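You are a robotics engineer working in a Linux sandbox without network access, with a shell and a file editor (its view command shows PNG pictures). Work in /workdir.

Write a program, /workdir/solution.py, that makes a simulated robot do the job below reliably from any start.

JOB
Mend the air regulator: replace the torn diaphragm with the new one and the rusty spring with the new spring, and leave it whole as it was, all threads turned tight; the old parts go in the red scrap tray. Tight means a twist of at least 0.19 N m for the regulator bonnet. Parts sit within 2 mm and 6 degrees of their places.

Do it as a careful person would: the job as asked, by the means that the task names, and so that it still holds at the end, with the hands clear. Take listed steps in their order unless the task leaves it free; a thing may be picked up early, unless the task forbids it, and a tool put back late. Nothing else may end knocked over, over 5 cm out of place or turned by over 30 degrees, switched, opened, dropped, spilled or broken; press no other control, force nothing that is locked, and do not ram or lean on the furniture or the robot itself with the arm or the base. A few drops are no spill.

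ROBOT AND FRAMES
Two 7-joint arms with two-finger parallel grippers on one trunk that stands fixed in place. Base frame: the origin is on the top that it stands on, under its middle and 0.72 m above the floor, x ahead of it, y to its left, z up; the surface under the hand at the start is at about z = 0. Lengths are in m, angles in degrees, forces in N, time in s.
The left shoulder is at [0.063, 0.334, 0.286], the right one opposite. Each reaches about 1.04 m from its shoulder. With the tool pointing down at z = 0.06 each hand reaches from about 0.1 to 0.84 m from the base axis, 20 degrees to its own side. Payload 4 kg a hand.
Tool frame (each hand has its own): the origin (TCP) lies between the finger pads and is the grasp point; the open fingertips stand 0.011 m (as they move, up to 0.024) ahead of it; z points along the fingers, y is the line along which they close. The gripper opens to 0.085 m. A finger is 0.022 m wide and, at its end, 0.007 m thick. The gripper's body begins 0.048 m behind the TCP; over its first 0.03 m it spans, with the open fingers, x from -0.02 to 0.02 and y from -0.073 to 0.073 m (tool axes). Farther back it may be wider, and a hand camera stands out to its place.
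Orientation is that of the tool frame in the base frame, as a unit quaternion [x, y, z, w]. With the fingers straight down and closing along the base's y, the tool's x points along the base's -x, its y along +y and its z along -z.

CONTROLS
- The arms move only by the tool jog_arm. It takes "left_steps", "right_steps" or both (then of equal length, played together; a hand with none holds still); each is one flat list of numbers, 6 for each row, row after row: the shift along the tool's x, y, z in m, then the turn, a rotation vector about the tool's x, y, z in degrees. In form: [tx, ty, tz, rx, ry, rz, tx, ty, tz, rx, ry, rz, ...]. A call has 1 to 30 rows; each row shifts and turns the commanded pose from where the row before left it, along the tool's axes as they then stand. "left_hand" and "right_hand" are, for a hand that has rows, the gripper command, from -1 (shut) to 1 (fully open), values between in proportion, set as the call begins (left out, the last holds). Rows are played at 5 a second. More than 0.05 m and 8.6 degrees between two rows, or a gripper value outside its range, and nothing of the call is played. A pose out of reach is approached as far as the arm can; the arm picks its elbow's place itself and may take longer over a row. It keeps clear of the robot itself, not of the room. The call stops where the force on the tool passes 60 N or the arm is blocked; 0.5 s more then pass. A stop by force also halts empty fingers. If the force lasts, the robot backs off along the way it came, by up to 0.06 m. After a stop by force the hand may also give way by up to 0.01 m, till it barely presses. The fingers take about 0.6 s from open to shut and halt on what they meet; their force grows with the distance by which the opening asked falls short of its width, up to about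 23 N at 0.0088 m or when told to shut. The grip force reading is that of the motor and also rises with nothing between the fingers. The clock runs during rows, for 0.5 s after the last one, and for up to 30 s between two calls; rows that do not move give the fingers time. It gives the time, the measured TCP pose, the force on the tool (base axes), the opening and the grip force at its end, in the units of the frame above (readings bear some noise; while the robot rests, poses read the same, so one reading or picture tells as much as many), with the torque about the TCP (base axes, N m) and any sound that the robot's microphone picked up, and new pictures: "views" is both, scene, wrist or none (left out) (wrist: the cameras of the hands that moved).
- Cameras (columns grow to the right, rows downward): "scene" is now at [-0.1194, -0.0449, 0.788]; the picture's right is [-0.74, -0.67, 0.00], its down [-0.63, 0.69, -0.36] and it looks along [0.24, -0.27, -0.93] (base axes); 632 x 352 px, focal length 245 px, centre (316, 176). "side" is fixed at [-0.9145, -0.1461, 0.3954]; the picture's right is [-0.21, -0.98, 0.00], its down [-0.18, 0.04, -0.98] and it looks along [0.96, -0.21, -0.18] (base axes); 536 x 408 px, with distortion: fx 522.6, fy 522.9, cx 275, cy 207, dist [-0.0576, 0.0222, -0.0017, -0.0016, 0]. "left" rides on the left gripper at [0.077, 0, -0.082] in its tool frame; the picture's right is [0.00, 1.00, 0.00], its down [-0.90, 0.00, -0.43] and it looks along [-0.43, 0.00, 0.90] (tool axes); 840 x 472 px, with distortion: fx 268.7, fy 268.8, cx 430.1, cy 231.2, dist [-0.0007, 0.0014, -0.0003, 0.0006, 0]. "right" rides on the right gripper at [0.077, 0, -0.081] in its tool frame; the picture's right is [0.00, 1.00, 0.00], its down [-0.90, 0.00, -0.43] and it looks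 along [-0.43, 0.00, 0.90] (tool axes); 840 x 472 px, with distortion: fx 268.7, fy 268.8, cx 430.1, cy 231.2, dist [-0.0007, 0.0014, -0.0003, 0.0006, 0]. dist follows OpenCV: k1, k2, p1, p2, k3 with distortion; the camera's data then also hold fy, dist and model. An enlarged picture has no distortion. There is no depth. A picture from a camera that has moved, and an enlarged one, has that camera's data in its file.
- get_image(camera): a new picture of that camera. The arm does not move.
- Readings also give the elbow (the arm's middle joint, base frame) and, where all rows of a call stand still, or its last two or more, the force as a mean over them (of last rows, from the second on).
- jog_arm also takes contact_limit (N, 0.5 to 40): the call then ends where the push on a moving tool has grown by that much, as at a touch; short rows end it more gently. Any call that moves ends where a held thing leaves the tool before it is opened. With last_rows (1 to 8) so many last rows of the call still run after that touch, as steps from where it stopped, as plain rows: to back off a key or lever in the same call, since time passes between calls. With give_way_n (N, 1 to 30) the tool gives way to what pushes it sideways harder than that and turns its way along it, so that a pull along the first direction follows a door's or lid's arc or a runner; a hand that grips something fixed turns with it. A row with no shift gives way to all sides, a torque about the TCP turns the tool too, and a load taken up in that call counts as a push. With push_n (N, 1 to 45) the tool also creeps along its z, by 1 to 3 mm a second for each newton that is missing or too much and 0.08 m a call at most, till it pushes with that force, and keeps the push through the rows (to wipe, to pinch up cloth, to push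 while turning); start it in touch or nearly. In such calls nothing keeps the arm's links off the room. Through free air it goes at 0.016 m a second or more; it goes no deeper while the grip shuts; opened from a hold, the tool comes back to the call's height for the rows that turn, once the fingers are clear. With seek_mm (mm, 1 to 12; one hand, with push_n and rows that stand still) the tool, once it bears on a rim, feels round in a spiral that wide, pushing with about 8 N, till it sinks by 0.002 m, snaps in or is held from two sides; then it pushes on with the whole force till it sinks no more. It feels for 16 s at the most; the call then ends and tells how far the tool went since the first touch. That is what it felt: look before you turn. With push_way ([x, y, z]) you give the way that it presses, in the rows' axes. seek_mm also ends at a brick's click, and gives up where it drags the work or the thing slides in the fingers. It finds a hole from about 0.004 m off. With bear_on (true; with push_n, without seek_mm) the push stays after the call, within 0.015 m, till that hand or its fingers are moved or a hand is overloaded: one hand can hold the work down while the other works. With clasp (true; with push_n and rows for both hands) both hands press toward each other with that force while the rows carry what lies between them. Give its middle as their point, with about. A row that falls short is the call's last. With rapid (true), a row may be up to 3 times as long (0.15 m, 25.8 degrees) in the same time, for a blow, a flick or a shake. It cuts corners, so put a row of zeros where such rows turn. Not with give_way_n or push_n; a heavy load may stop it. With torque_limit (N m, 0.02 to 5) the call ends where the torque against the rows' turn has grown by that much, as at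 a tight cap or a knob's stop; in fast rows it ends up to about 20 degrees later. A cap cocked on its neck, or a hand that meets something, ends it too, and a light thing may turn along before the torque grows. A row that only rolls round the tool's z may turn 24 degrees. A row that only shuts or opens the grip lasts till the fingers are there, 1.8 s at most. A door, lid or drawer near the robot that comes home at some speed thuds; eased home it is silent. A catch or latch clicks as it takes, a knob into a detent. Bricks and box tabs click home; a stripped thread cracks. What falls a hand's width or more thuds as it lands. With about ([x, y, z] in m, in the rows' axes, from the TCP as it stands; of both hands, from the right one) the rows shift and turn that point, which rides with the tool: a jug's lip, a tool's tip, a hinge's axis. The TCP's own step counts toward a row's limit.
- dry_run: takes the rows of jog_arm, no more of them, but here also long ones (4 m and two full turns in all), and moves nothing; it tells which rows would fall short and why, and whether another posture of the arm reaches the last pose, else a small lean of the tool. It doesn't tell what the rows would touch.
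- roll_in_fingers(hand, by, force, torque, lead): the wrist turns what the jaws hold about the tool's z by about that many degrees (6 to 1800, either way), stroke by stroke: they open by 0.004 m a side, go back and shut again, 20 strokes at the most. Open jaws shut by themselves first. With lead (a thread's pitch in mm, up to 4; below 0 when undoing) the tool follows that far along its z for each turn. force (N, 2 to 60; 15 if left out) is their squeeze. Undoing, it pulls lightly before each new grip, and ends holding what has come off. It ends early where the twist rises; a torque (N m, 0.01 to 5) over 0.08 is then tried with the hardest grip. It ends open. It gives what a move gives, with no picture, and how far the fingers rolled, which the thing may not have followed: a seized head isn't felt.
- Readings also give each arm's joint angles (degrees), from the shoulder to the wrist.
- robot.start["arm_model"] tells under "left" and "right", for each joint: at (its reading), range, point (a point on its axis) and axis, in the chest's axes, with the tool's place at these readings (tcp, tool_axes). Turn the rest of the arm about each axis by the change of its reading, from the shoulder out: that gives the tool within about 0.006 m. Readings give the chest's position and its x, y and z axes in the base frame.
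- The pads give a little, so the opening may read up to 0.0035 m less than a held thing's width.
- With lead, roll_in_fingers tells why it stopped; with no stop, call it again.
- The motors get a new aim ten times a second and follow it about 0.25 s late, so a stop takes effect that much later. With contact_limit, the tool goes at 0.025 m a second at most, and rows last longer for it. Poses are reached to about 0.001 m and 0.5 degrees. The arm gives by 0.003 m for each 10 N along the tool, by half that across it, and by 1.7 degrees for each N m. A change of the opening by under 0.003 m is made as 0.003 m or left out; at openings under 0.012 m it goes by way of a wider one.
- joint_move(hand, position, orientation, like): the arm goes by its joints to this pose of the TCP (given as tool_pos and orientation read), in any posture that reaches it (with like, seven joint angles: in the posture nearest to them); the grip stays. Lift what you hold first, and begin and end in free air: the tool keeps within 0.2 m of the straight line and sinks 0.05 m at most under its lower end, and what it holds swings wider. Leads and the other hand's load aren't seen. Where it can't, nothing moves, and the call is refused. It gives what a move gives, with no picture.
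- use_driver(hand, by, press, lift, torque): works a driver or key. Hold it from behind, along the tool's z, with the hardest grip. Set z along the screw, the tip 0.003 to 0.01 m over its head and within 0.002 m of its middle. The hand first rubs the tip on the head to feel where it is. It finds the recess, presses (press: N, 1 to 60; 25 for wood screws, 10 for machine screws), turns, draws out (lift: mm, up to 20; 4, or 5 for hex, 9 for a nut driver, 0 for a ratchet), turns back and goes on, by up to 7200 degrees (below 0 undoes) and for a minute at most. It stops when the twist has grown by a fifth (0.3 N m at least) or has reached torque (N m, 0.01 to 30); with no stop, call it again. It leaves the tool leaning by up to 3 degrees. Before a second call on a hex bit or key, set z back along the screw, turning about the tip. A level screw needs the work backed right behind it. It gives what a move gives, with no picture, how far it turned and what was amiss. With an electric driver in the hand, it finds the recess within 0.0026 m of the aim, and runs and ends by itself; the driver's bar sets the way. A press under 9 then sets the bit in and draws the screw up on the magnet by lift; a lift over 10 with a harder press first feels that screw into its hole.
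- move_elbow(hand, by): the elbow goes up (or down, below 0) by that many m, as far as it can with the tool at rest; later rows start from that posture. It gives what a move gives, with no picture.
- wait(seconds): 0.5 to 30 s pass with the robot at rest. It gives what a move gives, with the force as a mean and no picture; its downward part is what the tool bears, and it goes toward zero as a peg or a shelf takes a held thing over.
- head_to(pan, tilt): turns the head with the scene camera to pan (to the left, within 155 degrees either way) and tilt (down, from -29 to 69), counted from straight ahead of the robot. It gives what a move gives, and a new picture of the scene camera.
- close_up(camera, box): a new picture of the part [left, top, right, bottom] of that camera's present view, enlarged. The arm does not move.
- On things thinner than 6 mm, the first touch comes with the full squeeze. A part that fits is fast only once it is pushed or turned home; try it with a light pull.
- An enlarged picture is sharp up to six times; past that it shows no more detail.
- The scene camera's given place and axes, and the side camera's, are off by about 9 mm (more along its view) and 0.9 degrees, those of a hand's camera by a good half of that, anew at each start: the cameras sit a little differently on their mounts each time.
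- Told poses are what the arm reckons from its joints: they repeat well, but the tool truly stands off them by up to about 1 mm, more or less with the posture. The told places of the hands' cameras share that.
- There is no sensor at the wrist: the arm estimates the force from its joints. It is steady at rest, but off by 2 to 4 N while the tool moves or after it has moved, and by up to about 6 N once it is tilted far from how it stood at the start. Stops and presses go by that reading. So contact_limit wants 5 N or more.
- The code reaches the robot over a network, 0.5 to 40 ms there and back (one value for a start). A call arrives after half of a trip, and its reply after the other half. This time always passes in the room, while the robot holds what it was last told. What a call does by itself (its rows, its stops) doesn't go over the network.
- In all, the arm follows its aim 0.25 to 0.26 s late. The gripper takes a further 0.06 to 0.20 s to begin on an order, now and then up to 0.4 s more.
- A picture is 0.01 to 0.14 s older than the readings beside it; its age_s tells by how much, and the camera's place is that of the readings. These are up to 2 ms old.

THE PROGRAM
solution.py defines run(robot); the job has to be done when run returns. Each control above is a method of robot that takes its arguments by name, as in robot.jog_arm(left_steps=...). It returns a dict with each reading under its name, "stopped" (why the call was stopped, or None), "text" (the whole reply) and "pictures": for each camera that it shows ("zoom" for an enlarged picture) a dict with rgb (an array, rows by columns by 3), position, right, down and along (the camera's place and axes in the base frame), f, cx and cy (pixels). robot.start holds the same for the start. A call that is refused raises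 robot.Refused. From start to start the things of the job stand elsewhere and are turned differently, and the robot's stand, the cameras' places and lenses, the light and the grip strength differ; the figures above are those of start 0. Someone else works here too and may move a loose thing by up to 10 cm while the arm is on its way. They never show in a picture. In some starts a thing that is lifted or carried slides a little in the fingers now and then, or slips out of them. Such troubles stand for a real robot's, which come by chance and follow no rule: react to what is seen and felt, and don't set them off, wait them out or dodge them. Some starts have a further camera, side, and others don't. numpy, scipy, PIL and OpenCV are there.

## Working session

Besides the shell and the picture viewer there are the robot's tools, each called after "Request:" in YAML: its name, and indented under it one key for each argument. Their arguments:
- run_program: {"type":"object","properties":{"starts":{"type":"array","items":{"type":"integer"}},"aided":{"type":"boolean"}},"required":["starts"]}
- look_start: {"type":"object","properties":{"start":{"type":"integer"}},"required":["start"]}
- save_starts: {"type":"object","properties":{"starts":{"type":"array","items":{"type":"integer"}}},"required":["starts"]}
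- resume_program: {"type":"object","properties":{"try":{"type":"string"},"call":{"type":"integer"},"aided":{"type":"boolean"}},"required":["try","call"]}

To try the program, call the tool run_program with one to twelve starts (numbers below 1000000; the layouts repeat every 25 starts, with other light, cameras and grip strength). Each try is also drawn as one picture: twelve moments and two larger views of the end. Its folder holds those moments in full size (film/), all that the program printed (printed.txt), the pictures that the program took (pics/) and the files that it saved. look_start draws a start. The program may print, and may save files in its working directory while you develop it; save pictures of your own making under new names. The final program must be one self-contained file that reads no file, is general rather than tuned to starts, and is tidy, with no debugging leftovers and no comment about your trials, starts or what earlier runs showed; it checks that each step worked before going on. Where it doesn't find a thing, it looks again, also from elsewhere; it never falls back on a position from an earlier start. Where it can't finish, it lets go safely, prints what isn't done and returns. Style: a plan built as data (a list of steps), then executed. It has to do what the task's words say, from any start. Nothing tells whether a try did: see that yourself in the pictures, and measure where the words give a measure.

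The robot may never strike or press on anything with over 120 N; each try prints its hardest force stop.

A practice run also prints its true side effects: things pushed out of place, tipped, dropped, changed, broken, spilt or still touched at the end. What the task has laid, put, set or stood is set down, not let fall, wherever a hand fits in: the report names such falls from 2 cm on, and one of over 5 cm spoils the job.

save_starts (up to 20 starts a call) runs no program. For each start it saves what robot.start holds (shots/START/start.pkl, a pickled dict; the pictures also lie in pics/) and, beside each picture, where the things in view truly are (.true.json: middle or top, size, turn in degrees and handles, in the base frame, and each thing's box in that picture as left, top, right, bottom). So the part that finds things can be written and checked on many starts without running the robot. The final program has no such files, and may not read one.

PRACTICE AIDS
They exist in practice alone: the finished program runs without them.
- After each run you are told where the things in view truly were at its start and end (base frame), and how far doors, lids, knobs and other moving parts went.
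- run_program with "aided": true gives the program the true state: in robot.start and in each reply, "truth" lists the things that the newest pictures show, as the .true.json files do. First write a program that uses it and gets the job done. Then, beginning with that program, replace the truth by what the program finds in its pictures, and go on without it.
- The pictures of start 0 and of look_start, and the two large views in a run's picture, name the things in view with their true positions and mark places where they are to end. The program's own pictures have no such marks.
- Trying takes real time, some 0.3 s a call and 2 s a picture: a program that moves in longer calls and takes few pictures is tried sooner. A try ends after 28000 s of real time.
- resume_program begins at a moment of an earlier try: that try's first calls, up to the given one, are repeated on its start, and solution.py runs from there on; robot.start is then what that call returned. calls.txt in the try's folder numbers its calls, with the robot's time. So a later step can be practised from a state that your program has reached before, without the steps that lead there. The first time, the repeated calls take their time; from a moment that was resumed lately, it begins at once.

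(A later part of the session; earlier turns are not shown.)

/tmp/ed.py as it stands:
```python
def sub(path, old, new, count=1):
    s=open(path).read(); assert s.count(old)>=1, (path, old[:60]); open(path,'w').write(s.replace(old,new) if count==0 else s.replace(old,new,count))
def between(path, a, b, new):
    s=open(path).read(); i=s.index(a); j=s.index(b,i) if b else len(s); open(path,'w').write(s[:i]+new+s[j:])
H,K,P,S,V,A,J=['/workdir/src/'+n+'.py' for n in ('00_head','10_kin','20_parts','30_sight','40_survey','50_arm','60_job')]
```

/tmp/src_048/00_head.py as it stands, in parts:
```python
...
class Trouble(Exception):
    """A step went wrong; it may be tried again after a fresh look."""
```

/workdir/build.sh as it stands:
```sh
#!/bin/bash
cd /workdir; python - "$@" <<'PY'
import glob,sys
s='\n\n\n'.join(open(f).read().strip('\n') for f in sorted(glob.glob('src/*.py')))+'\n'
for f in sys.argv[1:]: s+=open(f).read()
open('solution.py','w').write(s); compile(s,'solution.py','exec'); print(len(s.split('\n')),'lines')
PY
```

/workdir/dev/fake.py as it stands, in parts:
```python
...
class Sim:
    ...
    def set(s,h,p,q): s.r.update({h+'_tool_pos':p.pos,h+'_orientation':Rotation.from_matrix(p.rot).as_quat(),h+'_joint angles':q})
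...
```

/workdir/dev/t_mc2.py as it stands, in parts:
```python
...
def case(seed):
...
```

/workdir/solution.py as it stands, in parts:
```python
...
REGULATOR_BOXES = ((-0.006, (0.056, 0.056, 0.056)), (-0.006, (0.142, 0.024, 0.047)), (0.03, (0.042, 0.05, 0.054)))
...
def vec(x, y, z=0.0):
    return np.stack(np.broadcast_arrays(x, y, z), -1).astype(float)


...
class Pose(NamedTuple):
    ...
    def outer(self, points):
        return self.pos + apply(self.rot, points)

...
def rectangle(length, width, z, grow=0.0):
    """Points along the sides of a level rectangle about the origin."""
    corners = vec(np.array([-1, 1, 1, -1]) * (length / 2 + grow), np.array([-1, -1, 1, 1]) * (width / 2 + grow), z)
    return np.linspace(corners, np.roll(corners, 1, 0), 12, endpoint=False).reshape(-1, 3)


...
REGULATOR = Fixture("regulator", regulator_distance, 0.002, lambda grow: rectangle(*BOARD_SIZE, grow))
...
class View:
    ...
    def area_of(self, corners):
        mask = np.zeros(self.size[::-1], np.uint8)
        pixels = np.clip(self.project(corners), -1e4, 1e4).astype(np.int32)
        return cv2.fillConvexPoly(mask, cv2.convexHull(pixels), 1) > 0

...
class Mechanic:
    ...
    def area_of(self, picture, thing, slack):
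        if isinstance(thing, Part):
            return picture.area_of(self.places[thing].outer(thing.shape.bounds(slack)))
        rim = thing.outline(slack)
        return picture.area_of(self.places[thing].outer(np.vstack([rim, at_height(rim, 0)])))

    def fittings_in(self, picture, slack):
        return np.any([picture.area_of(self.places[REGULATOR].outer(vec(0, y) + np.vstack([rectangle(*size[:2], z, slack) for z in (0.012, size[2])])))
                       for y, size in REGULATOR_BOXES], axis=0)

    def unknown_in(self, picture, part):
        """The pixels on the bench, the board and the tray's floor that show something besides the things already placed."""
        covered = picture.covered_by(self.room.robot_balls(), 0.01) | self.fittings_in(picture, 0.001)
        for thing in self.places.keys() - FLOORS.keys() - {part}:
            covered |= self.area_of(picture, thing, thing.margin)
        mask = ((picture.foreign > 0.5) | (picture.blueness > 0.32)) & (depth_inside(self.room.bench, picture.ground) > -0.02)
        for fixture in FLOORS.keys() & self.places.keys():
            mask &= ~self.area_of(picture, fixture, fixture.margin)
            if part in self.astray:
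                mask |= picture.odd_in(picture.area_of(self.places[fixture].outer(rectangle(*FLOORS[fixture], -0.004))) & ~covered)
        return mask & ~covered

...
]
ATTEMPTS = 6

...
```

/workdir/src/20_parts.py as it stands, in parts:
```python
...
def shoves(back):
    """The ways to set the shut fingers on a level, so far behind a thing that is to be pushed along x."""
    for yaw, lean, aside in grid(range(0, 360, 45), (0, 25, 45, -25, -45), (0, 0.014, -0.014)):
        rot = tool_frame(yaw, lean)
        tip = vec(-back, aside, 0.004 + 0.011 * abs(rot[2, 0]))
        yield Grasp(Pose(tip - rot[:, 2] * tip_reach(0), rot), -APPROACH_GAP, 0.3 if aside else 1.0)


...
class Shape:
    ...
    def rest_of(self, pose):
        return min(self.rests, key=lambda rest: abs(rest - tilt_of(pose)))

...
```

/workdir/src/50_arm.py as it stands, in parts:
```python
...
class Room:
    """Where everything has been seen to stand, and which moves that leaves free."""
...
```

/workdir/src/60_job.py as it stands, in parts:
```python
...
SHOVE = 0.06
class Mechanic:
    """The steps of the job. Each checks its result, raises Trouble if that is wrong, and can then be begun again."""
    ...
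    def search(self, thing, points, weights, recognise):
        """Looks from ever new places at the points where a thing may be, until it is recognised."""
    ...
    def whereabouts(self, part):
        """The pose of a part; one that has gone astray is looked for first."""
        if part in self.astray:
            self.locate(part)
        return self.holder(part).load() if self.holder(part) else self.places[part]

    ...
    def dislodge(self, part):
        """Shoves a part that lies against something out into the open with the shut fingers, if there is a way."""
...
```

```bash
cd /workdir && export OMP_NUM_THREADS=1 OPENBLAS_NUM_THREADS=1; sed -i 's/(0, 25, 45, -25, -45), (0, 0.014, -0.014)/(0, 25, 45, -25, -45), (0, 0.01, -0.01)/' src/20_parts.py; cat > dev/t_mc5.py <<'EOF'
exec(open('/workdir/dev/t_mc2.py').read().split("\nif __na"+"me__=='__main__':\n    from multi")[0])
from multiprocessing import Pool
sp=Room.spare
def f(seed):
    out=[]
    for fing,rest in ((0,0),(.008,0),(0,.008),(.008,.008),(.03,.03)):
        sim,m,part=case(seed)
        def spare(self,arm,q,in_tool,ignore=()):
            s=sp(self,arm,q,in_tool,ignore); s[:,-12:]+=fing; s[:,:-12]+=rest; return s
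        Room.spare=spare; m.approach=lambda s: (_ for _ in ()).throw(ValueError(s.mark)); sim.w=0.
        try: Mechanic.dislodge(m,part); out.append(0)
        except ValueError as e: out.append(round(float(e.args[0]),3))
        Room.spare=sp
    return seed,part.name,out
for r in Pool(2).map(f,eval(sys.argv[1]),1): print(*r)
EOF
ROLL=1 python dev/t_mc5.py "(0,1,14,15,30,32,40,41,44)"
```

```text
0 spring button [0, 0, 0, 0, 0.12]
1 spring button [0, 0, 0, 0.003, 0.203]
14 spring button [0, 0, 0, 0, 0.189]
15 regulator bonnet [0, 0, 0.002, 0.001, 0.011]
30 regulator bonnet [0, 0, 0.004, 0.004, 0.126]
32 spring button [0, 0, 0, 0.002, 0.129]
40 spring button [0, 0, 0, 0.032, 0.447]
41 regulator bonnet [0, 0, 0, 0, 0]
44 spring button [0, 0, 0.013, 0.032, 0.266]
```

```bash
cd /workdir && export OMP_NUM_THREADS=1 OPENBLAS_NUM_THREADS=1; sed -i 's/(0, 25, 45, -25, -45), (0, 0.01, -0.01)/(0, 25, 45, -25), (0, 0.008, -0.008)/' src/20_parts.py; cat > dev/shover.py <<'EOF'


# test hook: every fallen part is shoved once before it is taken
_ch2, _dl = Mechanic.choose, Mechanic.dislodge
def _dislodge(self, part):
    p0 = self.places[part].pos; _dl(self, part); print(f"  SHOVE {part.name} from {p0} by {self.places[part].pos - p0}")
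def _choose2(self, part, *a, seen=set(), **k):
    if part not in seen and part.shape.rest_of(self.whereabouts(part)):
        seen.add(part); self.dislodge(part); self.astray.add(part); raise Trouble("test shove")
    return _ch2(self, part, *a, **k)
Mechanic.choose, Mechanic.dislodge = _choose2, _dislodge
EOF
timeout 300 python dev/fake.py 3 0 | cut -c1-150; ./build.sh dev/logger.py dev/dropper1.py dev/shover.py
```

```text
3 r-0:0.84 r-0:0.95 r10:0.98 r20:0.95 r20:0.87 r-0:0.97 r-0:0.99 r-0:0.95 r-0:0.95 noroute 0 sim 424s swings 29 cpu 8
0 l40:0.62 l10:0.93 l30:0.97 r30:0.48 l-30:0.92 l10:0.96 l10:0.83 l10:0.82 r40:0.43 noroute 0 sim 501s swings 39 cpu 8
1849 lines
```

Request:
run_program:
  starts: [13,7,22,2003,4,24]
  aided: true

```text
start 13: the program ran to its end; ended at 978 s after 525 calls; force stops 0; side effects: none; picture: runs/049_start13/film.png
truly, at the start (base frame, m): new diaphragm middle [0.198, -0.334, 0.009], turned 107.0 degrees; new spring middle [0.228, -0.208, 0.017], turned 26.0 degrees; regulator bonnet middle [0.095, -0.209, 0.094], turned -45.0 degrees; scrap top [0.318, -0.389, 0.004], turned -42.0 degrees; regulator leaflet middle [0.377, -0.152, 0.133], turned -46.0 degrees; red scrap tray middle [0.318, -0.389, 0.015], turned -42.0 degrees
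truly, at the end (base frame, m): new diaphragm middle [0.095, -0.208, 0.072], turned -68.0 degrees; new spring middle [0.095, -0.208, 0.084], turned 72.0 degrees; regulator bonnet middle [0.095, -0.209, 0.094], turned -172.0 degrees; torn diaphragm middle [0.292, -0.419, 0.013], turned -105.0 degrees; rusty spring middle [0.316, -0.36, 0.021], turned -32.0 degrees; scrap top [0.318, -0.39, 0.004], turned -42.0 degrees; regulator leaflet middle [0.377, -0.152, 0.133], turned -46.0 degrees
0 tiltNone @978
END regulator leaflet [0.377, -0.152, 0.133] z[0.0, 0.265] yaw-46.0 tilt0 @978
END red scrap tray [0.318, -0.39, 0.015] z[0.0, 0.03] yaw-42.0 tilt0 @973
END spring button [0.096, -0.209, 0.103] z[0.095, 0.111] yaw84.0 tilt0 @978
END torn diaphragm [0.292, -0.419, 0.013] z[0.004, 0.022] yaw-105.0 tilt0 @978
END rusty spring [0.316, -0.36, 0.021] z[0.004, 0.038] yaw-32.0 tilt0 @978

start 7: the program ran to its end; ended at 693 s after 390 calls; force stops 0; side effects: none; picture: runs/049_start7/film.png
truly, at the start (base frame, m): new diaphragm middle [0.197, 0.279, 0.009], turned 17.0 degrees; new spring middle [0.24, 0.125, 0.017], turned -35.0 degrees; regulator bonnet middle [0.13, 0.165, 0.094], turned 90.0 degrees; scrap top [0.209, 0.469, 0.004], turned 75.0 degrees; red scrap tray middle [0.209, 0.469, 0.015], turned 75.0 degrees
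truly, at the end (base frame, m): new diaphragm middle [0.13, 0.165, 0.072], turned -2.0 degrees; new spring middle [0.129, 0.165, 0.084], turned -26.0 degrees; spring button middle [0.129, 0.165, 0.103], turned 152.0 degrees; regulator bonnet middle [0.13, 0.165, 0.094], turned -107.0 degrees; torn diaphragm middle [0.195, 0.49, 0.013], turned 0.0 degrees; rusty spring middle [0.205, 0.447, 0.021], turned 160.0 degrees; scrap top [0.209, 0.469, 0.004], turned 75.0 degrees; red scrap tray middle [0.209, 0.469, 0.015], turned 75.0 degrees
 yaw75.0 tiltNone @693
END red scrap tray [0.209, 0.469, 0.015] z[0.0, 0.03] yaw75.0 tilt0 @693
END regulator leaflet [-0.211, 0.289, 0.133] z[0.0, 0.265] yaw84.0 tilt0 @689
END torn diaphragm [0.195, 0.49, 0.013] z[0.004, 0.022] yaw0.0 tilt0 @693
END rusty spring [0.205, 0.447, 0.021] z[0.004, 0.038] yaw160.0 tilt0 @693
END spring button [0.129, 0.165, 0.103] z[0.095, 0.111] yaw152.0 tilt0 @693

start 22: the program ran to its end; ended at 1004 s after 428 calls; force stops 0; side effects: rg bonnet on the floor; picture: runs/049_start22/film.png
truly, at the start (base frame, m): new diaphragm middle [0.252, 0.005, 0.009], turned -103.0 degrees; new spring middle [0.031, -0.11, 0.017], turned 53.0 degrees; regulator bonnet middle [0.13, -0.035, 0.094], turned 90.0 degrees; scrap top [0.162, 0.161, 0.004], turned -6.0 degrees; red scrap tray middle [0.162, 0.161, 0.015], turned -6.0 degrees
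truly, at the end (base frame, m): new diaphragm middle [0.13, -0.035, 0.072], turned -107.0 degrees; new spring middle [0.13, -0.035, 0.084], turned 99.0 degrees; spring button middle [0.129, -0.035, 0.103], turned 140.0 degrees; regulator bonnet middle [0.292, 0.094, -0.698], turned -177.0 degrees; torn diaphragm middle [0.185, 0.177, 0.013], turned 150.0 degrees; rusty spring middle [0.14, 0.142, 0.021], turned 120.0 degrees; scrap top [0.162, 0.161, 0.004], turned -6.0 degrees; red scrap tray middle [0.162, 0.161, 0.015], turned -6.0 degrees
 tiltNone @1004
END red scrap tray [0.162, 0.161, 0.015] z[0.0, 0.03] yaw-6.0 tilt0 @1004
END regulator leaflet [-0.196, 0.022, 0.133] z[0.0, 0.265] yaw88.0 tilt0 @993
END torn diaphragm [0.185, 0.177, 0.013] z[0.004, 0.022] yaw150.0 tilt0 @1004
END rusty spring [0.14, 0.142, 0.021] z[0.004, 0.038] yaw120.0 tilt0 @1004
END spring button [0.129, -0.035, 0.103] z[0.095, 0.111] yaw140.0 tilt0 @1004

start 2003: the program ran to its end; ended at 802 s after 334 calls; force stops 0; side effects: rg button on the floor; picture: runs/049_start2003/film.png
truly, at the start (base frame, m): new diaphragm middle [0.094, 0.07, 0.009], turned 48.0 degrees; new spring middle [0.207, 0.083, 0.017], turned -87.0 degrees; regulator bonnet middle [0.12, 0.185, 0.094], turned -90.0 degrees; scrap top [0.177, -0.088, 0.004], turned -93.0 degrees; regulator leaflet middle [0.482, 0.165, 0.133], turned -85.0 degrees; red scrap tray middle [0.177, -0.088, 0.015], turned -93.0 degrees
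truly, at the end (base frame, m): new diaphragm middle [0.12, 0.185, 0.072], turned 18.0 degrees; new spring middle [0.12, 0.185, 0.084], turned -86.0 degrees; regulator bonnet middle [0.261, 0.225, 0.037], turned 59.0 degrees; torn diaphragm middle [0.156, -0.106, 0.013], turned -50.0 degrees; rusty spring middle [0.198, -0.067, 0.021], turned -62.0 degrees; scrap top [0.177, -0.088, 0.004], turned -93.0 degrees
ltNone @802
END regulator leaflet [0.482, 0.165, 0.133] z[0.0, 0.265] yaw-85.0 tilt0 @791
END red scrap tray [0.177, -0.088, 0.015] z[0.0, 0.03] yaw-93.0 tilt0 @754
END torn diaphragm [0.156, -0.106, 0.013] z[0.004, 0.022] yaw-50.0 tilt0 @802
END rusty spring [0.198, -0.067, 0.021] z[0.004, 0.038] yaw-62.0 tilt0 @802
END spring button [-0.426, 0.332, -0.709] z[-0.724, -0.694] yaw63.0 tilt90 @791

start 4: the program ran to its end; ended at 1724 s after 511 calls; force stops 0; side effects: none; picture: runs/049_start4/film.png
truly, at the start (base frame, m): new diaphragm middle [0.186, 0.06, 0.009], turned -6.0 degrees; new spring middle [0.253, 0.007, 0.017], turned -16.0 degrees; regulator bonnet middle [0.08, -0.085, 0.094], turned 90.0 degrees; scrap top [0.034, 0.148, 0.004], turned 74.0 degrees
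truly, at the end (base frame, m): new diaphragm middle [0.08, -0.085, 0.072], turned -24.0 degrees; new spring middle [0.081, -0.085, 0.084], turned 112.0 degrees; spring button middle [0.081, -0.085, 0.103], turned 90.0 degrees; regulator bonnet middle [0.08, -0.085, 0.094], turned -148.0 degrees; torn diaphragm middle [-0.003, 0.156, 0.013], turned 8.0 degrees; rusty spring middle [0.048, 0.12, 0.021], turned 50.0 degrees; scrap top [0.034, 0.148, 0.004], turned 74.0 degrees
.0 tiltNone @1724
END red scrap tray [0.034, 0.148, 0.015] z[0.0, 0.03] yaw74.0 tilt0 @1722
END regulator leaflet [-0.223, 0.047, 0.133] z[0.0, 0.265] yaw86.0 tilt0 @1722
END torn diaphragm [-0.003, 0.156, 0.013] z[0.004, 0.022] yaw8.0 tilt0 @1724
END rusty spring [0.048, 0.12, 0.021] z[0.004, 0.038] yaw50.0 tilt0 @1724
END spring button [0.081, -0.085, 0.103] z[0.095, 0.111] yaw90.0 tilt0 @1724

start 24: the program ran to its end; ended at 1033 s after 469 calls; force stops 0; side effects: none; picture: runs/049_start24/film.png
truly, at the start (base frame, m): new diaphragm middle [0.184, -0.47, 0.009], turned 129.0 degrees; new spring middle [0.192, -0.113, 0.017], turned 37.0 degrees; regulator bonnet middle [0.095, -0.209, 0.094], turned -45.0 degrees; scrap top [0.374, -0.401, 0.004], turned -58.0 degrees; regulator leaflet middle [0.419, -0.046, 0.133], turned -48.0 degrees; red scrap tray middle [0.374, -0.401, 0.015], turned -58.0 degrees
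truly, at the end (base frame, m): new diaphragm middle [0.095, -0.209, 0.072], turned 89.0 degrees; new spring middle [0.095, -0.209, 0.084], turned 38.0 degrees; regulator bonnet middle [0.095, -0.209, 0.094], turned -45.0 degrees; torn diaphragm middle [0.345, -0.396, 0.013], turned -45.0 degrees; rusty spring middle [0.391, -0.393, 0.021], turned -17.0 degrees; scrap top [0.372, -0.403, 0.004], turned -58.0 degrees; regulator leaflet middle [0.419, -0.046, 0.133], turned -47.0 degrees
ne @1033
END regulator leaflet [0.419, -0.046, 0.133] z[0.0, 0.265] yaw-47.0 tilt0 @1033
END red scrap tray [0.372, -0.403, 0.015] z[0.0, 0.03] yaw-58.0 tilt0 @1026
END spring button [0.095, -0.209, 0.103] z[0.095, 0.111] yaw-56.0 tilt0 @1033
END torn diaphragm [0.345, -0.396, 0.013] z[0.004, 0.022] yaw-45.0 tilt0 @1033
END rusty spring [0.391, -0.393, 0.021] z[0.004, 0.038] yaw-17.0 tilt0 @1033
```

```bash
cd /workdir; for s in 13 7 22 2003 4 24; do echo "=== $s"; grep -E "DROP|SHOVE|Trouble|Not done" runs/049_start$s/printed.txt | sed -E 's/while trying to //; s/regulator //; s/spring button/button/g' | cut -c1-110 | uniq -c | cut -c6- | head -12; done; grep -E "AFTER regulator bonnet" runs/049_start22/printed.txt | uniq | head -3 | cut -c1-100;  grep -E "AFTER spring button" runs/049_start2003/printed.txt | uniq | head -3 | cut -c1-100
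```

```text
=== 13
 1 Trouble unscrew the bonnet: the bonnet slipped in the fingers.
 1   DROP new diaphragm from [ 0.1214 -0.2083  0.1179]
 1 Trouble fit the new diaphragm: the new diaphragm slipped in the fingers.
 1   SHOVE new diaphragm from [ 0.2028 -0.1307  0.0168] by [ 0.0386 -0.046   0.    ]
 1 Trouble fit the new diaphragm: test shove.
 1   SHOVE new diaphragm from [ 0.2322 -0.1679  0.0169] by [-0.046   0.0386  0.    ]
 1 Trouble fit the new diaphragm: no hand can get at the new diaphragm.
 1 Trouble put the button back: the button slipped in the fingers.
=== 7
 1   DROP button from [0.173  0.1064 0.1025]
 1 Trouble lay the button aside: the button slipped in the fingers.
 1   SHOVE button from [0.2461 0.1482 0.0111] by [ 0.   -0.06  0.  ]
 1 Trouble put the button back: test shove.
=== 22
 1   DROP bonnet from [ 0.158  -0.1051  0.1493]
 1 Trouble lay the bonnet aside: the bonnet slipped in the fingers.
 1   SHOVE bonnet from [ 0.3184 -0.3518  0.0313] by [-0.0591 -0.0104  0.    ]
 1 Trouble put the bonnet back: test shove.
 5 Trouble put the bonnet back: the bonnet is not to be seen.
 1 Not done: put the bonnet back; screw the bonnet tight; take the hands away.
=== 2003
 1   DROP button from [0.1153 0.1473 0.1517]
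 1 Trouble lay the button aside: the button slipped in the fingers.
 1   SHOVE button from [ 0.0219 -0.2618  0.0061] by [0.052 0.03  0.   ]
 1 Trouble put the button back: test shove.
 2 Trouble put the button back: the button is not where it was.
 1   SHOVE button from [-0.087   0.5015  0.0111] by [0. 0. 0.]
 1 Trouble put the button back: no hand can get at the button.
 1 Trouble put the button back: the button is not to be seen.
 1 Trouble put the button back: the button is not where it was.
 1 Not done: put the button back; put the bonnet back; screw the bonnet tight; take the hands away.
=== 4
 1   DROP bonnet from [-0.0102 -0.1943  0.1624]
 1 Trouble lay the bonnet aside: the bonnet slipped in the fingers.
 1 Trouble fit the new spring: the new spring slipped in the fingers.
 1   SHOVE new spring from [ 0.2607 -0.0098  0.0108] by [-0.052  0.03   0.   ]
 1 Trouble fit the new spring: test shove.
 1 Trouble fit the new spring: the left arm has no free way.
 2 Trouble fit the new spring: the new spring slipped in the fingers.
=== 24
 1   DROP bonnet from [ 0.1679 -0.2617  0.1279]
 1 Trouble lay the bonnet aside: the bonnet slipped in the fingers.
 1 Trouble lay the bonnet aside: the bonnet is not to be seen.
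 1   SHOVE bonnet from [ 0.4654 -0.3267  0.0313] by [ 0.046  -0.0386  0.    ]
 1 Trouble put the bonnet back: test shove.
 1 Trouble put the bonnet back: the right arm has no free way.
  AFTER regulator bonnet [0.351, 0.097, -0.698] z[-0.746, -0.65] yaw-39.0 tilt105 @179
  AFTER regulator bonnet [0.292, 0.094, -0.698] z[-0.746, -0.649] yaw-177.0 tilt105 @579
  AFTER regulator bonnet [0.292, 0.094, -0.698] z[-0.746, -0.649] yaw-177.0 tilt105 @659
  AFTER spring button [-0.426, 0.332, -0.709] z[-0.724, -0.694] yaw63.0 tilt90 @222
  AFTER spring button [-0.426, 0.332, -0.709] z[-0.724, -0.694] yaw63.0 tilt90 @352
  AFTER spring button [-0.426, 0.332, -0.709] z[-0.724, -0.694] yaw63.0 tilt90 @746
```

```bash
cd /workdir && for s in 13 7 4 24 22 2003; do echo "=== $s"; python - $s <<'EOF'
import sys,re
L=open(f'runs/049_start{sys.argv[1]}/printed.txt').read().split('\n')
for i,l in enumerate(L):
    if 'SHOVE' in l and '[0. 0. 0.]' not in l:
        name=l.split('SHOVE ')[1].split(' from')[0]
        b=[x for x in L[:i] if re.match(r'  M\d+ '+name,x) and ' ok ' in x][-1]; a=next((x for x in L[i:] if 'AFTER '+name in x),'')
        print(' sup',re.search(r'sup=(\S+)',b)[1],'before',re.search(r'truth=(\[.*?\])',b)[1],re.search(r'tilt(\d+) @',b)[1],'after',re.sub(r'z\[.*?\] ','',a.split(name)[-1]),'|',['STOP' in x for x in L[i-3:i]],re.search(r'F=\[.*?\]',L[i-2])[0])
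EOF
done; awk '/SHOVE/{f=1} f' runs/049_start4/printed.txt | grep -E "CHOOSE|Trouble|Done" | sed 's/ cpu.*//; s/while trying to //' | head -16 | cut -c1-100; grep -c footing runs/049_*/printed.txt | tr '\n' ' '
```

```text
=== 13
 sup 0.38 before [0.204, -0.124, 0.01] 136 after  [0.229, -0.166, 0.01] yaw-161.0 tilt136 @452 | [False, False, False] F=[0.5, -2.1, 1.9]
 sup 0.31 before [0.229, -0.166, 0.01] 136 after  [0.192, -0.134, 0.01] yaw-159.0 tilt136 @486 | [False, False, False] F=[3.6, -4.9, 7.0]
=== 7
 sup 0.36 before [0.253, 0.144, 0.011] 90 after  [0.227, 0.097, 0.011] yaw-120.0 tilt90 @413 | [False, False, False] F=[0.3, -0.4, -0.2]
=== 4
 sup 0.23 before [0.26, -0.028, 0.01] 90 after  [0.214, -0.014, 0.01] yaw-4.0 tilt90 @564 | [False, False, False] F=[-0.1, -1.6, 1.4]
=== 24
 sup 0.40 before [0.438, -0.305, 0.022] 105 after  [0.485, -0.334, 0.022] yaw-141.0 tilt105 @649 | [False, False, False] F=[1.0, 0.8, 3.4]
=== 22
 sup 0.23 before [0.292, 0.094, -0.698] 105 after  [0.292, 0.094, -0.698] yaw-177.0 tilt105 @579 | [False, False, False] F=[1.9, -0.6, -0.1]
=== 2003
 sup 0.25 before [-0.426, 0.332, -0.709] 90 after  [-0.426, 0.332, -0.709] yaw63.0 tilt90 @352 | [False, False, False] F=[-0.2, 1.3, 0.7]
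Trouble fit the new spring: test shove.
  CHOOSE new spring left mark=0.63 lean=35 rest=90
Trouble fit the new spring: the left arm has no free way.
  CHOOSE new spring left mark=0.68 lean=20 rest=0
Trouble fit the new spring: the new spring slipped in the fingers.
  CHOOSE new spring left mark=0.75 lean=-45 rest=90
Trouble fit the new spring: the new spring slipped in the fingers.
  CHOOSE new spring left mark=0.33 lean=20 rest=0
Done: fit the new spring.
  CHOOSE spring button left mark=0.98 lean=-0 rest=0
Done: put the spring button back.
  CHOOSE regulator bonnet left mark=0.95 lean=30 rest=0
Done: put the bonnet back.
  CHOOSE regulator bonnet left mark=0.97 lean=-0 rest=0
Done: screw the bonnet tight.
Done: take the hands away.
runs/049_start13/printed.txt:0 runs/049_start2003/printed.txt:0 runs/049_start22/printed.txt:0 runs/049_start24/printed.txt:0 runs/049_start4/printed.txt:0 runs/049_start7/printed.txt:0 
```

```bash
cd /workdir && cat > /tmp/e5.py <<'EOF'
exec(open('/tmp/ed.py').read())
sub(J,"ATTEMPTS = 6","ATTEMPTS = 8")
sub(P,'''so far behind a thing that is to be pushed along x."""''','''so far behind a thing that is to be pushed along x; they need no gap."""''')
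between(J,"        return np.any([picture.area_of(self.places[REGULATOR].outer(vec(0, y)","\n\n    def unknown_in",'''        boxes = [vec(0, y) + np.vstack([rectangle(*size[:2], z, slack) for z in (0.012, size[2])]) for y, size in REGULATOR_BOXES]
        return np.any([picture.area_of(self.places[REGULATOR].outer(box)) for box in boxes], axis=0)''')
EOF
python /tmp/e5.py; ./build.sh; grep -nE "open\(|pickle|truth|import os|print\(" solution.py | cut -c1-120; awk 'length>145' solution.py | wc -l; python - <<'EOF'
import re,collections
s=open('/workdir/solution.py').read(); w=collections.Counter(re.findall(r'\w+',s))
print('unused:',[n for n in re.findall(r'^\s*(?:def|class) (\w+)',s,re.M)+re.findall(r'^([A-Z_]+) =',s,re.M) if w[n]<2])
EOF
cp solution.py /tmp/final_b.py; cp -r src /tmp/src_050
```

```text
1727 lines
1712:            print(f"Done: {words}.")
1715:            print(f"Trouble while trying to {words}: {trouble}.")
1725:            print("Not done: " + "; ".join(words for words, *_ in PLAN[index:]) + ".")
0
unused: ['run']
```

Request:
run_program:
  starts: [2012,2013,2014,2015,2016,2017,2018,2019,2020,2021,2022,2023]

```text
start 2012: the program ran to its end; ended at 1298 s after 535 calls; force stops 0; side effects: rg bonnet on the floor; picture: runs/050_start2012/film.png
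truly, at the start (base frame, m): new diaphragm middle [0.097, 0.08, 0.009], turned -110.0 degrees; new spring middle [0.188, -0.056, 0.017], turned 113.0 degrees; regulator bonnet middle [0.03, -0.135, 0.094], turned 90.0 degrees; scrap top [0.062, 0.202, 0.004], turned 91.0 degrees
truly, at the end (base frame, m): new diaphragm middle [0.03, -0.135, 0.072], turned -108.0 degrees; new spring middle [0.029, -0.135, 0.084], turned 112.0 degrees; spring button middle [0.029, -0.135, 0.103], turned 88.0 degrees; regulator bonnet middle [-0.432, 0.021, -0.698], turned 13.0 degrees; torn diaphragm middle [0.023, 0.2, 0.013], turned 10.0 degrees; rusty spring middle [0.084, 0.221, 0.021], turned 0.0 degrees; scrap top [0.062, 0.202, 0.004], turned 91.0 degrees
Done: calibrate the hand cameras.
Done: map the bench.
Done: locate the regulator.
Done: locate the scrap tray.
Done: locate the new diaphragm.
Done: locate the new spring.
Done: choose where the idle arm waits.
Done: unscrew the bonnet.
Done: lay the bonnet aside.
Done: lay the spring button aside.
Done: scrap the rusty spring.
Done: scrap the torn diaphragm.
Trouble while trying to fit the new diaphragm: the fingers missed the new diaphragm.
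Done: fit the new diaphragm.
Done: fit the new spring.
Done: put the spring button back.
Trouble while trying to put the bonnet back: the regulator bonnet slipped in the fingers.
Trouble while trying to put the bonnet back: the regulator bonnet is not to be seen.
Trouble while trying to put the bonnet back: the regulator bonnet is not to be seen.
Trouble while trying to put the bonnet back: the regulator bonnet is not to be seen.
Trouble while trying to put the bonnet back: the regulator bonnet is not to be seen.
Trouble while trying to put the bonnet back: no hand can get at the regulator bonnet.
Trouble while trying to put the bonnet back: the regulator bonnet is not to be seen.
Trouble while trying to put the bonnet back: no hand can get at the regulator bonnet.
Done: let go safely.
Done: take the hands away.
Not done: put the bonnet back; screw the bonnet tight; take the hands away.

start 2013: the program ran to its end; ended at 626 s after 358 calls; force stops 0; side effects: none; picture: runs/050_start2013/film.png
truly, at the start (base frame, m): new diaphragm middle [0.198, -0.334, 0.009], turned 107.0 degrees; new spring middle [0.228, -0.208, 0.017], turned 26.0 degrees; regulator bonnet middle [0.095, -0.209, 0.094], turned -45.0 degrees; scrap top [0.318, -0.389, 0.004], turned -42.0 degrees; regulator leaflet middle [0.377, -0.152, 0.133], turned -46.0 degrees; red scrap tray middle [0.318, -0.389, 0.015], turned -42.0 degrees
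truly, at the end (base frame, m): new diaphragm middle [0.096, -0.209, 0.072], turned 127.0 degrees; new spring middle [0.096, -0.209, 0.084], turned 133.0 degrees; regulator bonnet middle [0.095, -0.209, 0.094], turned 143.0 degrees; torn diaphragm middle [0.291, -0.419, 0.013], turned 5.0 degrees; rusty spring middle [0.331, -0.375, 0.021], turned 13.0 degrees; scrap top [0.318, -0.389, 0.004], turned -42.0 degrees; regulator leaflet middle [0.377, -0.152, 0.133], turned -46.0 degrees
Done: calibrate the hand cameras.
Done: map the bench.
Done: locate the regulator.
Done: locate the scrap tray.
Done: locate the new diaphragm.
Done: locate the new spring.
Done: choose where the idle arm waits.
Done: unscrew the bonnet.
Done: lay the bonnet aside.
Done: lay the spring button aside.
Done: scrap the rusty spring.
Done: scrap the torn diaphragm.
Done: fit the new diaphragm.
Done: fit the new spring.
Done: put the spring button back.
Done: put the bonnet back.
Done: screw the bonnet tight.
Done: take the hands away.

start 2014: the program ran to its end; ended at 562 s after 343 calls; force stops 0; side effects: none; picture: runs/050_start2014/film.png
truly, at the start (base frame, m): new diaphragm middle [0.167, -0.324, 0.009], turned 171.0 degrees; new spring middle [0.036, -0.113, 0.017], turned -140.0 degrees; regulator bonnet middle [0.095, -0.209, 0.094], turned -45.0 degrees; scrap top [0.294, -0.453, 0.004], turned -42.0 degrees; regulator leaflet middle [0.31, -0.023, 0.133], turned -50.0 degrees; red scrap tray middle [0.294, -0.453, 0.015], turned -42.0 degrees
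truly, at the end (base frame, m): new diaphragm middle [0.095, -0.209, 0.072], turned 171.0 degrees; new spring middle [0.096, -0.209, 0.084], turned -41.0 degrees; regulator bonnet middle [0.095, -0.209, 0.094], turned 142.0 degrees; torn diaphragm middle [0.282, -0.469, 0.013], turned -15.0 degrees; rusty spring middle [0.322, -0.425, 0.021], turned 6.0 degrees; scrap top [0.294, -0.453, 0.004], turned -42.0 degrees; regulator leaflet middle [0.31, -0.023, 0.133], turned -50.0 degrees
Done: calibrate the hand cameras.
Done: map the bench.
Done: locate the regulator.
Done: locate the scrap tray.
Done: locate the new diaphragm.
Done: locate the new spring.
Done: choose where the idle arm waits.
Done: unscrew the bonnet.
Done: lay the bonnet aside.
Done: lay the spring button aside.
Done: scrap the rusty spring.
Done: scrap the torn diaphragm.
Done: fit the new diaphragm.
Done: fit the new spring.
Done: put the spring button back.
Done: put the bonnet back.
Done: screw the bonnet tight.
Done: take the hands away.

start 2015: the program ran to its end; ended at 585 s after 349 calls; force stops 0; side effects: none; picture: runs/050_start2015/film.png
truly, at the start (base frame, m): new diaphragm middle [0.166, -0.339, 0.009], turned -67.0 degrees; new spring middle [0.222, -0.235, 0.017], turned -43.0 degrees; regulator bonnet middle [0.095, -0.209, 0.094], turned -45.0 degrees; scrap top [0.31, -0.399, 0.004], turned -31.0 degrees; regulator leaflet middle [0.431, -0.082, 0.133], turned -59.0 degrees; red scrap tray middle [0.31, -0.399, 0.015], turned -31.0 degrees
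truly, at the end (base frame, m): new diaphragm middle [0.096, -0.209, 0.072], turned -87.0 degrees; new spring middle [0.096, -0.209, 0.084], turned -48.0 degrees; regulator bonnet middle [0.095, -0.209, 0.094], turned 122.0 degrees; torn diaphragm middle [0.3, -0.418, 0.013], turned -5.0 degrees; rusty spring middle [0.33, -0.366, 0.021], turned 13.0 degrees; scrap top [0.31, -0.399, 0.004], turned -31.0 degrees; regulator leaflet middle [0.431, -0.082, 0.133], turned -59.0 degrees
Done: calibrate the hand cameras.
Done: map the bench.
Done: locate the regulator.
Done: locate the scrap tray.
Done: locate the new diaphragm.
Done: locate the new spring.
Done: choose where the idle arm waits.
Done: unscrew the bonnet.
Done: lay the bonnet aside.
Done: lay the spring button aside.
Done: scrap the rusty spring.
Done: scrap the torn diaphragm.
Done: fit the new diaphragm.
Done: fit the new spring.
Done: put the spring button back.
Done: put the bonnet back.
Done: screw the bonnet tight.
Done: take the hands away.

start 2016: the program ran to its end; ended at 577 s after 344 calls; force stops 0; side effects: none; picture: runs/050_start2016/film.png
truly, at the start (base frame, m): new diaphragm middle [0.249, 0.3, 0.009], turned 60.0 degrees; new spring middle [0.213, 0.23, 0.017], turned 134.0 degrees; regulator bonnet middle [0.13, 0.165, 0.094], turned 90.0 degrees; scrap top [0.202, 0.472, 0.004], turned 113.0 degrees; red scrap tray middle [0.202, 0.472, 0.015], turned 113.0 degrees
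truly, at the end (base frame, m): new diaphragm middle [0.13, 0.165, 0.072], turned 42.0 degrees; new spring middle [0.13, 0.164, 0.084], turned 153.0 degrees; spring button middle [0.13, 0.165, 0.103], turned 110.0 degrees; regulator bonnet middle [0.13, 0.165, 0.094], turned -171.0 degrees; torn diaphragm middle [0.241, 0.486, 0.013], turned 150.0 degrees; rusty spring middle [0.192, 0.445, 0.021], turned 51.0 degrees; scrap top [0.202, 0.472, 0.004], turned 113.0 degrees; red scrap tray middle [0.202, 0.472, 0.015], turned 113.0 degrees
Done: calibrate the hand cameras.
Done: map the bench.
Done: locate the regulator.
Done: locate the scrap tray.
Done: locate the new diaphragm.
Done: locate the new spring.
Done: choose where the idle arm waits.
Done: unscrew the bonnet.
Done: lay the bonnet aside.
Done: lay the spring button aside.
Done: scrap the rusty spring.
Done: scrap the torn diaphragm.
Done: fit the new diaphragm.
Done: fit the new spring.
Done: put the spring button back.
Done: put the bonnet back.
Done: screw the bonnet tight.
Done: take the hands away.

start 2017: the program ran to its end; ended at 712 s after 368 calls; force stops 0; side effects: none; picture: runs/050_start2017/film.png
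truly, at the start (base frame, m): new diaphragm middle [0.163, -0.209, 0.009], turned -40.0 degrees; new spring middle [0.003, -0.259, 0.017], turned 97.0 degrees; regulator bonnet middle [0.025, -0.138, 0.094], turned -45.0 degrees; scrap top [0.225, -0.369, 0.004], turned -60.0 degrees; regulator leaflet middle [0.221, 0.061, 0.133], turned -33.0 degrees; red scrap tray middle [0.225, -0.369, 0.015], turned -60.0 degrees
truly, at the end (base frame, m): new diaphragm middle [0.024, -0.138, 0.072], turned -37.0 degrees; new spring middle [0.024, -0.138, 0.084], turned 38.0 degrees; regulator bonnet middle [0.025, -0.138, 0.094], turned 129.0 degrees; torn diaphragm middle [0.208, -0.381, 0.013], turned -85.0 degrees; rusty spring middle [0.26, -0.35, 0.021], turned -65.0 degrees; scrap top [0.225, -0.369, 0.004], turned -60.0 degrees; regulator leaflet middle [0.221, 0.061, 0.133], turned -33.0 degrees
Done: calibrate the hand cameras.
Done: map the bench.
Done: locate the regulator.
Done: locate the scrap tray.
Done: locate the new diaphragm.
Done: locate the new spring.
Done: choose where the idle arm waits.
Done: unscrew the bonnet.
Done: lay the bonnet aside.
Done: lay the spring button aside.
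Done: scrap the rusty spring.
Done: scrap the torn diaphragm.
Done: fit the new diaphragm.
Done: fit the new spring.
Done: put the spring button back.
Done: put the bonnet back.
Done: screw the bonnet tight.
Done: take the hands away.

start 2018: the program ran to its end; ended at 625 s after 350 calls; force stops 0; side effects: none; picture: runs/050_start2018/film.png
truly, at the start (base frame, m): new diaphragm middle [0.183, -0.05, 0.009], turned 68.0 degrees; new spring middle [0.12, 0.02, 0.017], turned 25.0 degrees; regulator bonnet middle [0.08, -0.185, 0.094], turned 90.0 degrees; scrap top [0.023, 0.148, 0.004], turned 94.0 degrees
truly, at the end (base frame, m): new diaphragm middle [0.08, -0.185, 0.072], turned 18.0 degrees; new spring middle [0.08, -0.185, 0.084], turned 34.0 degrees; regulator bonnet middle [0.08, -0.185, 0.094], turned -89.0 degrees; torn diaphragm middle [0.045, 0.15, 0.013], turned -30.0 degrees; rusty spring middle [-0.016, 0.145, 0.021], turned -149.0 degrees; scrap top [0.023, 0.148, 0.004], turned 94.0 degrees; red scrap tray middle [0.023, 0.148, 0.015], turned 94.0 degrees
Done: calibrate the hand cameras.
Done: map the bench.
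Done: locate the regulator.
Done: locate the scrap tray.
Done: locate the new diaphragm.
Done: locate the new spring.
Done: choose where the idle arm waits.
Done: unscrew the bonnet.
Done: lay the bonnet aside.
Done: lay the spring button aside.
Done: scrap the rusty spring.
Done: scrap the torn diaphragm.
Done: fit the new diaphragm.
Done: fit the new spring.
Done: put the spring button back.
Done: put the bonnet back.
Done: screw the bonnet tight.
Done: take the hands away.

start 2019: the program ran to its end; ended at 605 s after 357 calls; force stops 0; side effects: none; picture: runs/050_start2019/film.png
truly, at the start (base frame, m): new diaphragm middle [0.168, 0.02, 0.009], turned -25.0 degrees; new spring middle [0.172, -0.057, 0.017], turned -19.0 degrees; regulator bonnet middle [0.08, -0.085, 0.094], turned 90.0 degrees; scrap top [0.076, 0.154, 0.004], turned 75.0 degrees
truly, at the end (base frame, m): new diaphragm middle [0.08, -0.085, 0.072], turned -152.0 degrees; new spring middle [0.08, -0.086, 0.084], turned -78.0 degrees; regulator bonnet middle [0.08, -0.085, 0.094], turned -60.0 degrees; torn diaphragm middle [0.039, 0.163, 0.013], turned 160.0 degrees; rusty spring middle [0.092, 0.128, 0.021], turned 40.0 degrees; scrap top [0.076, 0.154, 0.004], turned 75.0 degrees
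Done: calibrate the hand cameras.
Done: map the bench.
Done: locate the regulator.
Done: locate the scrap tray.
Done: locate the new diaphragm.
Done: locate the new spring.
Done: choose where the idle arm waits.
Done: unscrew the bonnet.
Done: lay the bonnet aside.
Done: lay the spring button aside.
Done: scrap the rusty spring.
Done: scrap the torn diaphragm.
Trouble while trying to fit the new diaphragm: the new diaphragm is not where it was.
Done: fit the new diaphragm.
Done: fit the new spring.
Done: put the spring button back.
Done: put the bonnet back.
Done: screw the bonnet tight.
Done: take the hands away.

start 2020: the program ran to its end; ended at 629 s after 345 calls; force stops 0; side effects: none; picture: runs/050_start2020/film.png
truly, at the start (base frame, m): new diaphragm middle [0.215, -0.032, 0.009], turned -159.0 degrees; new spring middle [0.117, 0.031, 0.017], turned -99.0 degrees; regulator bonnet middle [0.08, -0.085, 0.094], turned 90.0 degrees; scrap top [0.079, 0.167, 0.004], turned 64.0 degrees
truly, at the end (base frame, m): new diaphragm middle [0.08, -0.085, 0.072], turned -138.0 degrees; new spring middle [0.08, -0.086, 0.084], turned -69.0 degrees; regulator bonnet middle [0.08, -0.085, 0.094], turned 90.0 degrees; torn diaphragm middle [0.106, 0.177, 0.013], turned -140.0 degrees; rusty spring middle [0.054, 0.16, 0.021], turned 30.0 degrees; scrap top [0.079, 0.167, 0.004], turned 64.0 degrees
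Done: calibrate the hand cameras.
Done: map the bench.
Done: locate the regulator.
Done: locate the scrap tray.
Done: locate the new diaphragm.
Done: locate the new spring.
Done: choose where the idle arm waits.
Done: unscrew the bonnet.
Done: lay the bonnet aside.
Done: lay the spring button aside.
Done: scrap the rusty spring.
Done: scrap the torn diaphragm.
Done: fit the new diaphragm.
Done: fit the new spring.
Done: put the spring button back.
Done: put the bonnet back.
Done: screw the bonnet tight.
Done: take the hands away.

start 2021: the program ran to its end; ended at 622 s after 354 calls; force stops 0; side effects: none; picture: runs/050_start2021/film.png
truly, at the start (base frame, m): new diaphragm middle [0.13, -0.066, 0.009], turned -165.0 degrees; new spring middle [0.161, -0.144, 0.017], turned -166.0 degrees; regulator bonnet middle [0.03, -0.135, 0.094], turned 90.0 degrees; scrap top [0.09, 0.174, 0.004], turned 112.0 degrees
truly, at the end (base frame, m): new diaphragm middle [0.03, -0.135, 0.072], turned 165.0 degrees; new spring middle [0.03, -0.135, 0.084], turned -166.0 degrees; regulator bonnet middle [0.03, -0.135, 0.094], turned 70.0 degrees; torn diaphragm middle [0.106, 0.181, 0.013], turned -140.0 degrees; rusty spring middle [0.051, 0.159, 0.021], turned 13.0 degrees; scrap top [0.09, 0.174, 0.004], turned 112.0 degrees
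Done: calibrate the hand cameras.
Done: map the bench.
Done: locate the regulator.
Done: locate the scrap tray.
Done: locate the new diaphragm.
Done: locate the new spring.
Done: choose where the idle arm waits.
Done: unscrew the bonnet.
Done: lay the bonnet aside.
Done: lay the spring button aside.
Done: scrap the rusty spring.
Done: scrap the torn diaphragm.
Done: fit the new diaphragm.
Done: fit the new spring.
Done: put the spring button back.
Done: put the bonnet back.
Done: screw the bonnet tight.
Done: take the hands away.

start 2022: the program ran to its end; ended at 579 s after 344 calls; force stops 0; side effects: none; picture: runs/050_start2022/film.png
truly, at the start (base frame, m): new diaphragm middle [0.252, 0.005, 0.009], turned -103.0 degrees; new spring middle [0.031, -0.11, 0.017], turned 53.0 degrees; regulator bonnet middle [0.13, -0.035, 0.094], turned 90.0 degrees; scrap top [0.162, 0.161, 0.004], turned -6.0 degrees; red scrap tray middle [0.162, 0.161, 0.015], turned -6.0 degrees
truly, at the end (base frame, m): new diaphragm middle [0.13, -0.035, 0.072], turned -111.0 degrees; new spring middle [0.13, -0.034, 0.084], turned 109.0 degrees; regulator bonnet middle [0.13, -0.035, 0.094], turned -103.0 degrees; torn diaphragm middle [0.184, 0.176, 0.013], turned 150.0 degrees; rusty spring middle [0.139, 0.142, 0.021], turned 120.0 degrees; scrap top [0.162, 0.161, 0.004], turned -6.0 degrees
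Done: calibrate the hand cameras.
Done: map the bench.
Done: locate the regulator.
Done: locate the scrap tray.
Done: locate the new diaphragm.
Done: locate the new spring.
Done: choose where the idle arm waits.
Done: unscrew the bonnet.
Done: lay the bonnet aside.
Done: lay the spring button aside.
Done: scrap the rusty spring.
Done: scrap the torn diaphragm.
Done: fit the new diaphragm.
Done: fit the new spring.
Done: put the spring button back.
Done: put the bonnet back.
Done: screw the bonnet tight.
Done: take the hands away.

start 2023: the program ran to its end; ended at 621 s after 353 calls; force stops 0; side effects: none; picture: runs/050_start2023/film.png
truly, at the start (base frame, m): new diaphragm middle [0.092, -0.102, 0.009], turned -155.0 degrees; new spring middle [0.234, -0.158, 0.017], turned 79.0 degrees; regulator bonnet middle [0.095, -0.209, 0.094], turned -45.0 degrees; scrap top [0.278, -0.474, 0.004], turned -48.0 degrees; regulator leaflet middle [0.36, -0.075, 0.133], turned -49.0 degrees; red scrap tray middle [0.278, -0.474, 0.015], turned -48.0 degrees
truly, at the end (base frame, m): new diaphragm middle [0.096, -0.209, 0.072], turned -26.0 degrees; new spring middle [0.096, -0.209, 0.084], turned -51.0 degrees; regulator bonnet middle [0.095, -0.209, 0.094], turned 147.0 degrees; torn diaphragm middle [0.252, -0.472, 0.013], turned -125.0 degrees; rusty spring middle [0.308, -0.474, 0.021], turned -5.0 degrees; scrap top [0.278, -0.474, 0.004], turned -48.0 degrees; regulator leaflet middle [0.36, -0.075, 0.133], turned -49.0 degrees
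Done: calibrate the hand cameras.
Done: map the bench.
Done: locate the regulator.
Done: locate the scrap tray.
Done: locate the new diaphragm.
Done: locate the new spring.
Done: choose where the idle arm waits.
Done: unscrew the bonnet.
Done: lay the bonnet aside.
Done: lay the spring button aside.
Done: scrap the rusty spring.
Done: scrap the torn diaphragm.
Done: fit the new diaphragm.
Done: fit the new spring.
Done: put the spring button back.
Done: put the bonnet back.
Done: screw the bonnet tight.
Done: take the hands away.
```

```bash
cd /workdir; ls runs | tail -15; cat runs/050_start2012/printed.txt | tail -60; cmp solution.py /tmp/final_b.py && echo same
```

```text
049_start24
049_start4
049_start7
050_start2012
050_start2013
050_start2014
050_start2015
050_start2016
050_start2017
050_start2018
050_start2019
050_start2020
050_start2021
050_start2022
050_start2023
Done: calibrate the hand cameras.
Done: map the bench.
Done: locate the regulator.
Done: locate the scrap tray.
Done: locate the new diaphragm.
Done: locate the new spring.
Done: choose where the idle arm waits.
Done: unscrew the bonnet.
Done: lay the bonnet aside.
Done: lay the spring button aside.
Done: scrap the rusty spring.
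Done: scrap the torn diaphragm.
Trouble while trying to fit the new diaphragm: the fingers missed the new diaphragm.
Done: fit the new diaphragm.
Done: fit the new spring.
Done: put the spring button back.
Trouble while trying to put the bonnet back: the regulator bonnet slipped in the fingers.
Trouble while trying to put the bonnet back: the regulator bonnet is not to be seen.
Trouble while trying to put the bonnet back: the regulator bonnet is not to be seen.
Trouble while trying to put the bonnet back: the regulator bonnet is not to be seen.
Trouble while trying to put the bonnet back: the regulator bonnet is not to be seen.
Trouble while trying to put the bonnet back: no hand can get at the regulator bonnet.
Trouble while trying to put the bonnet back: the regulator bonnet is not to be seen.
Trouble while trying to put the bonnet back: no hand can get at the regulator bonnet.
Done: let go safely.
Done: take the hands away.
Not done: put the bonnet back; screw the bonnet tight; take the hands away.
same
```

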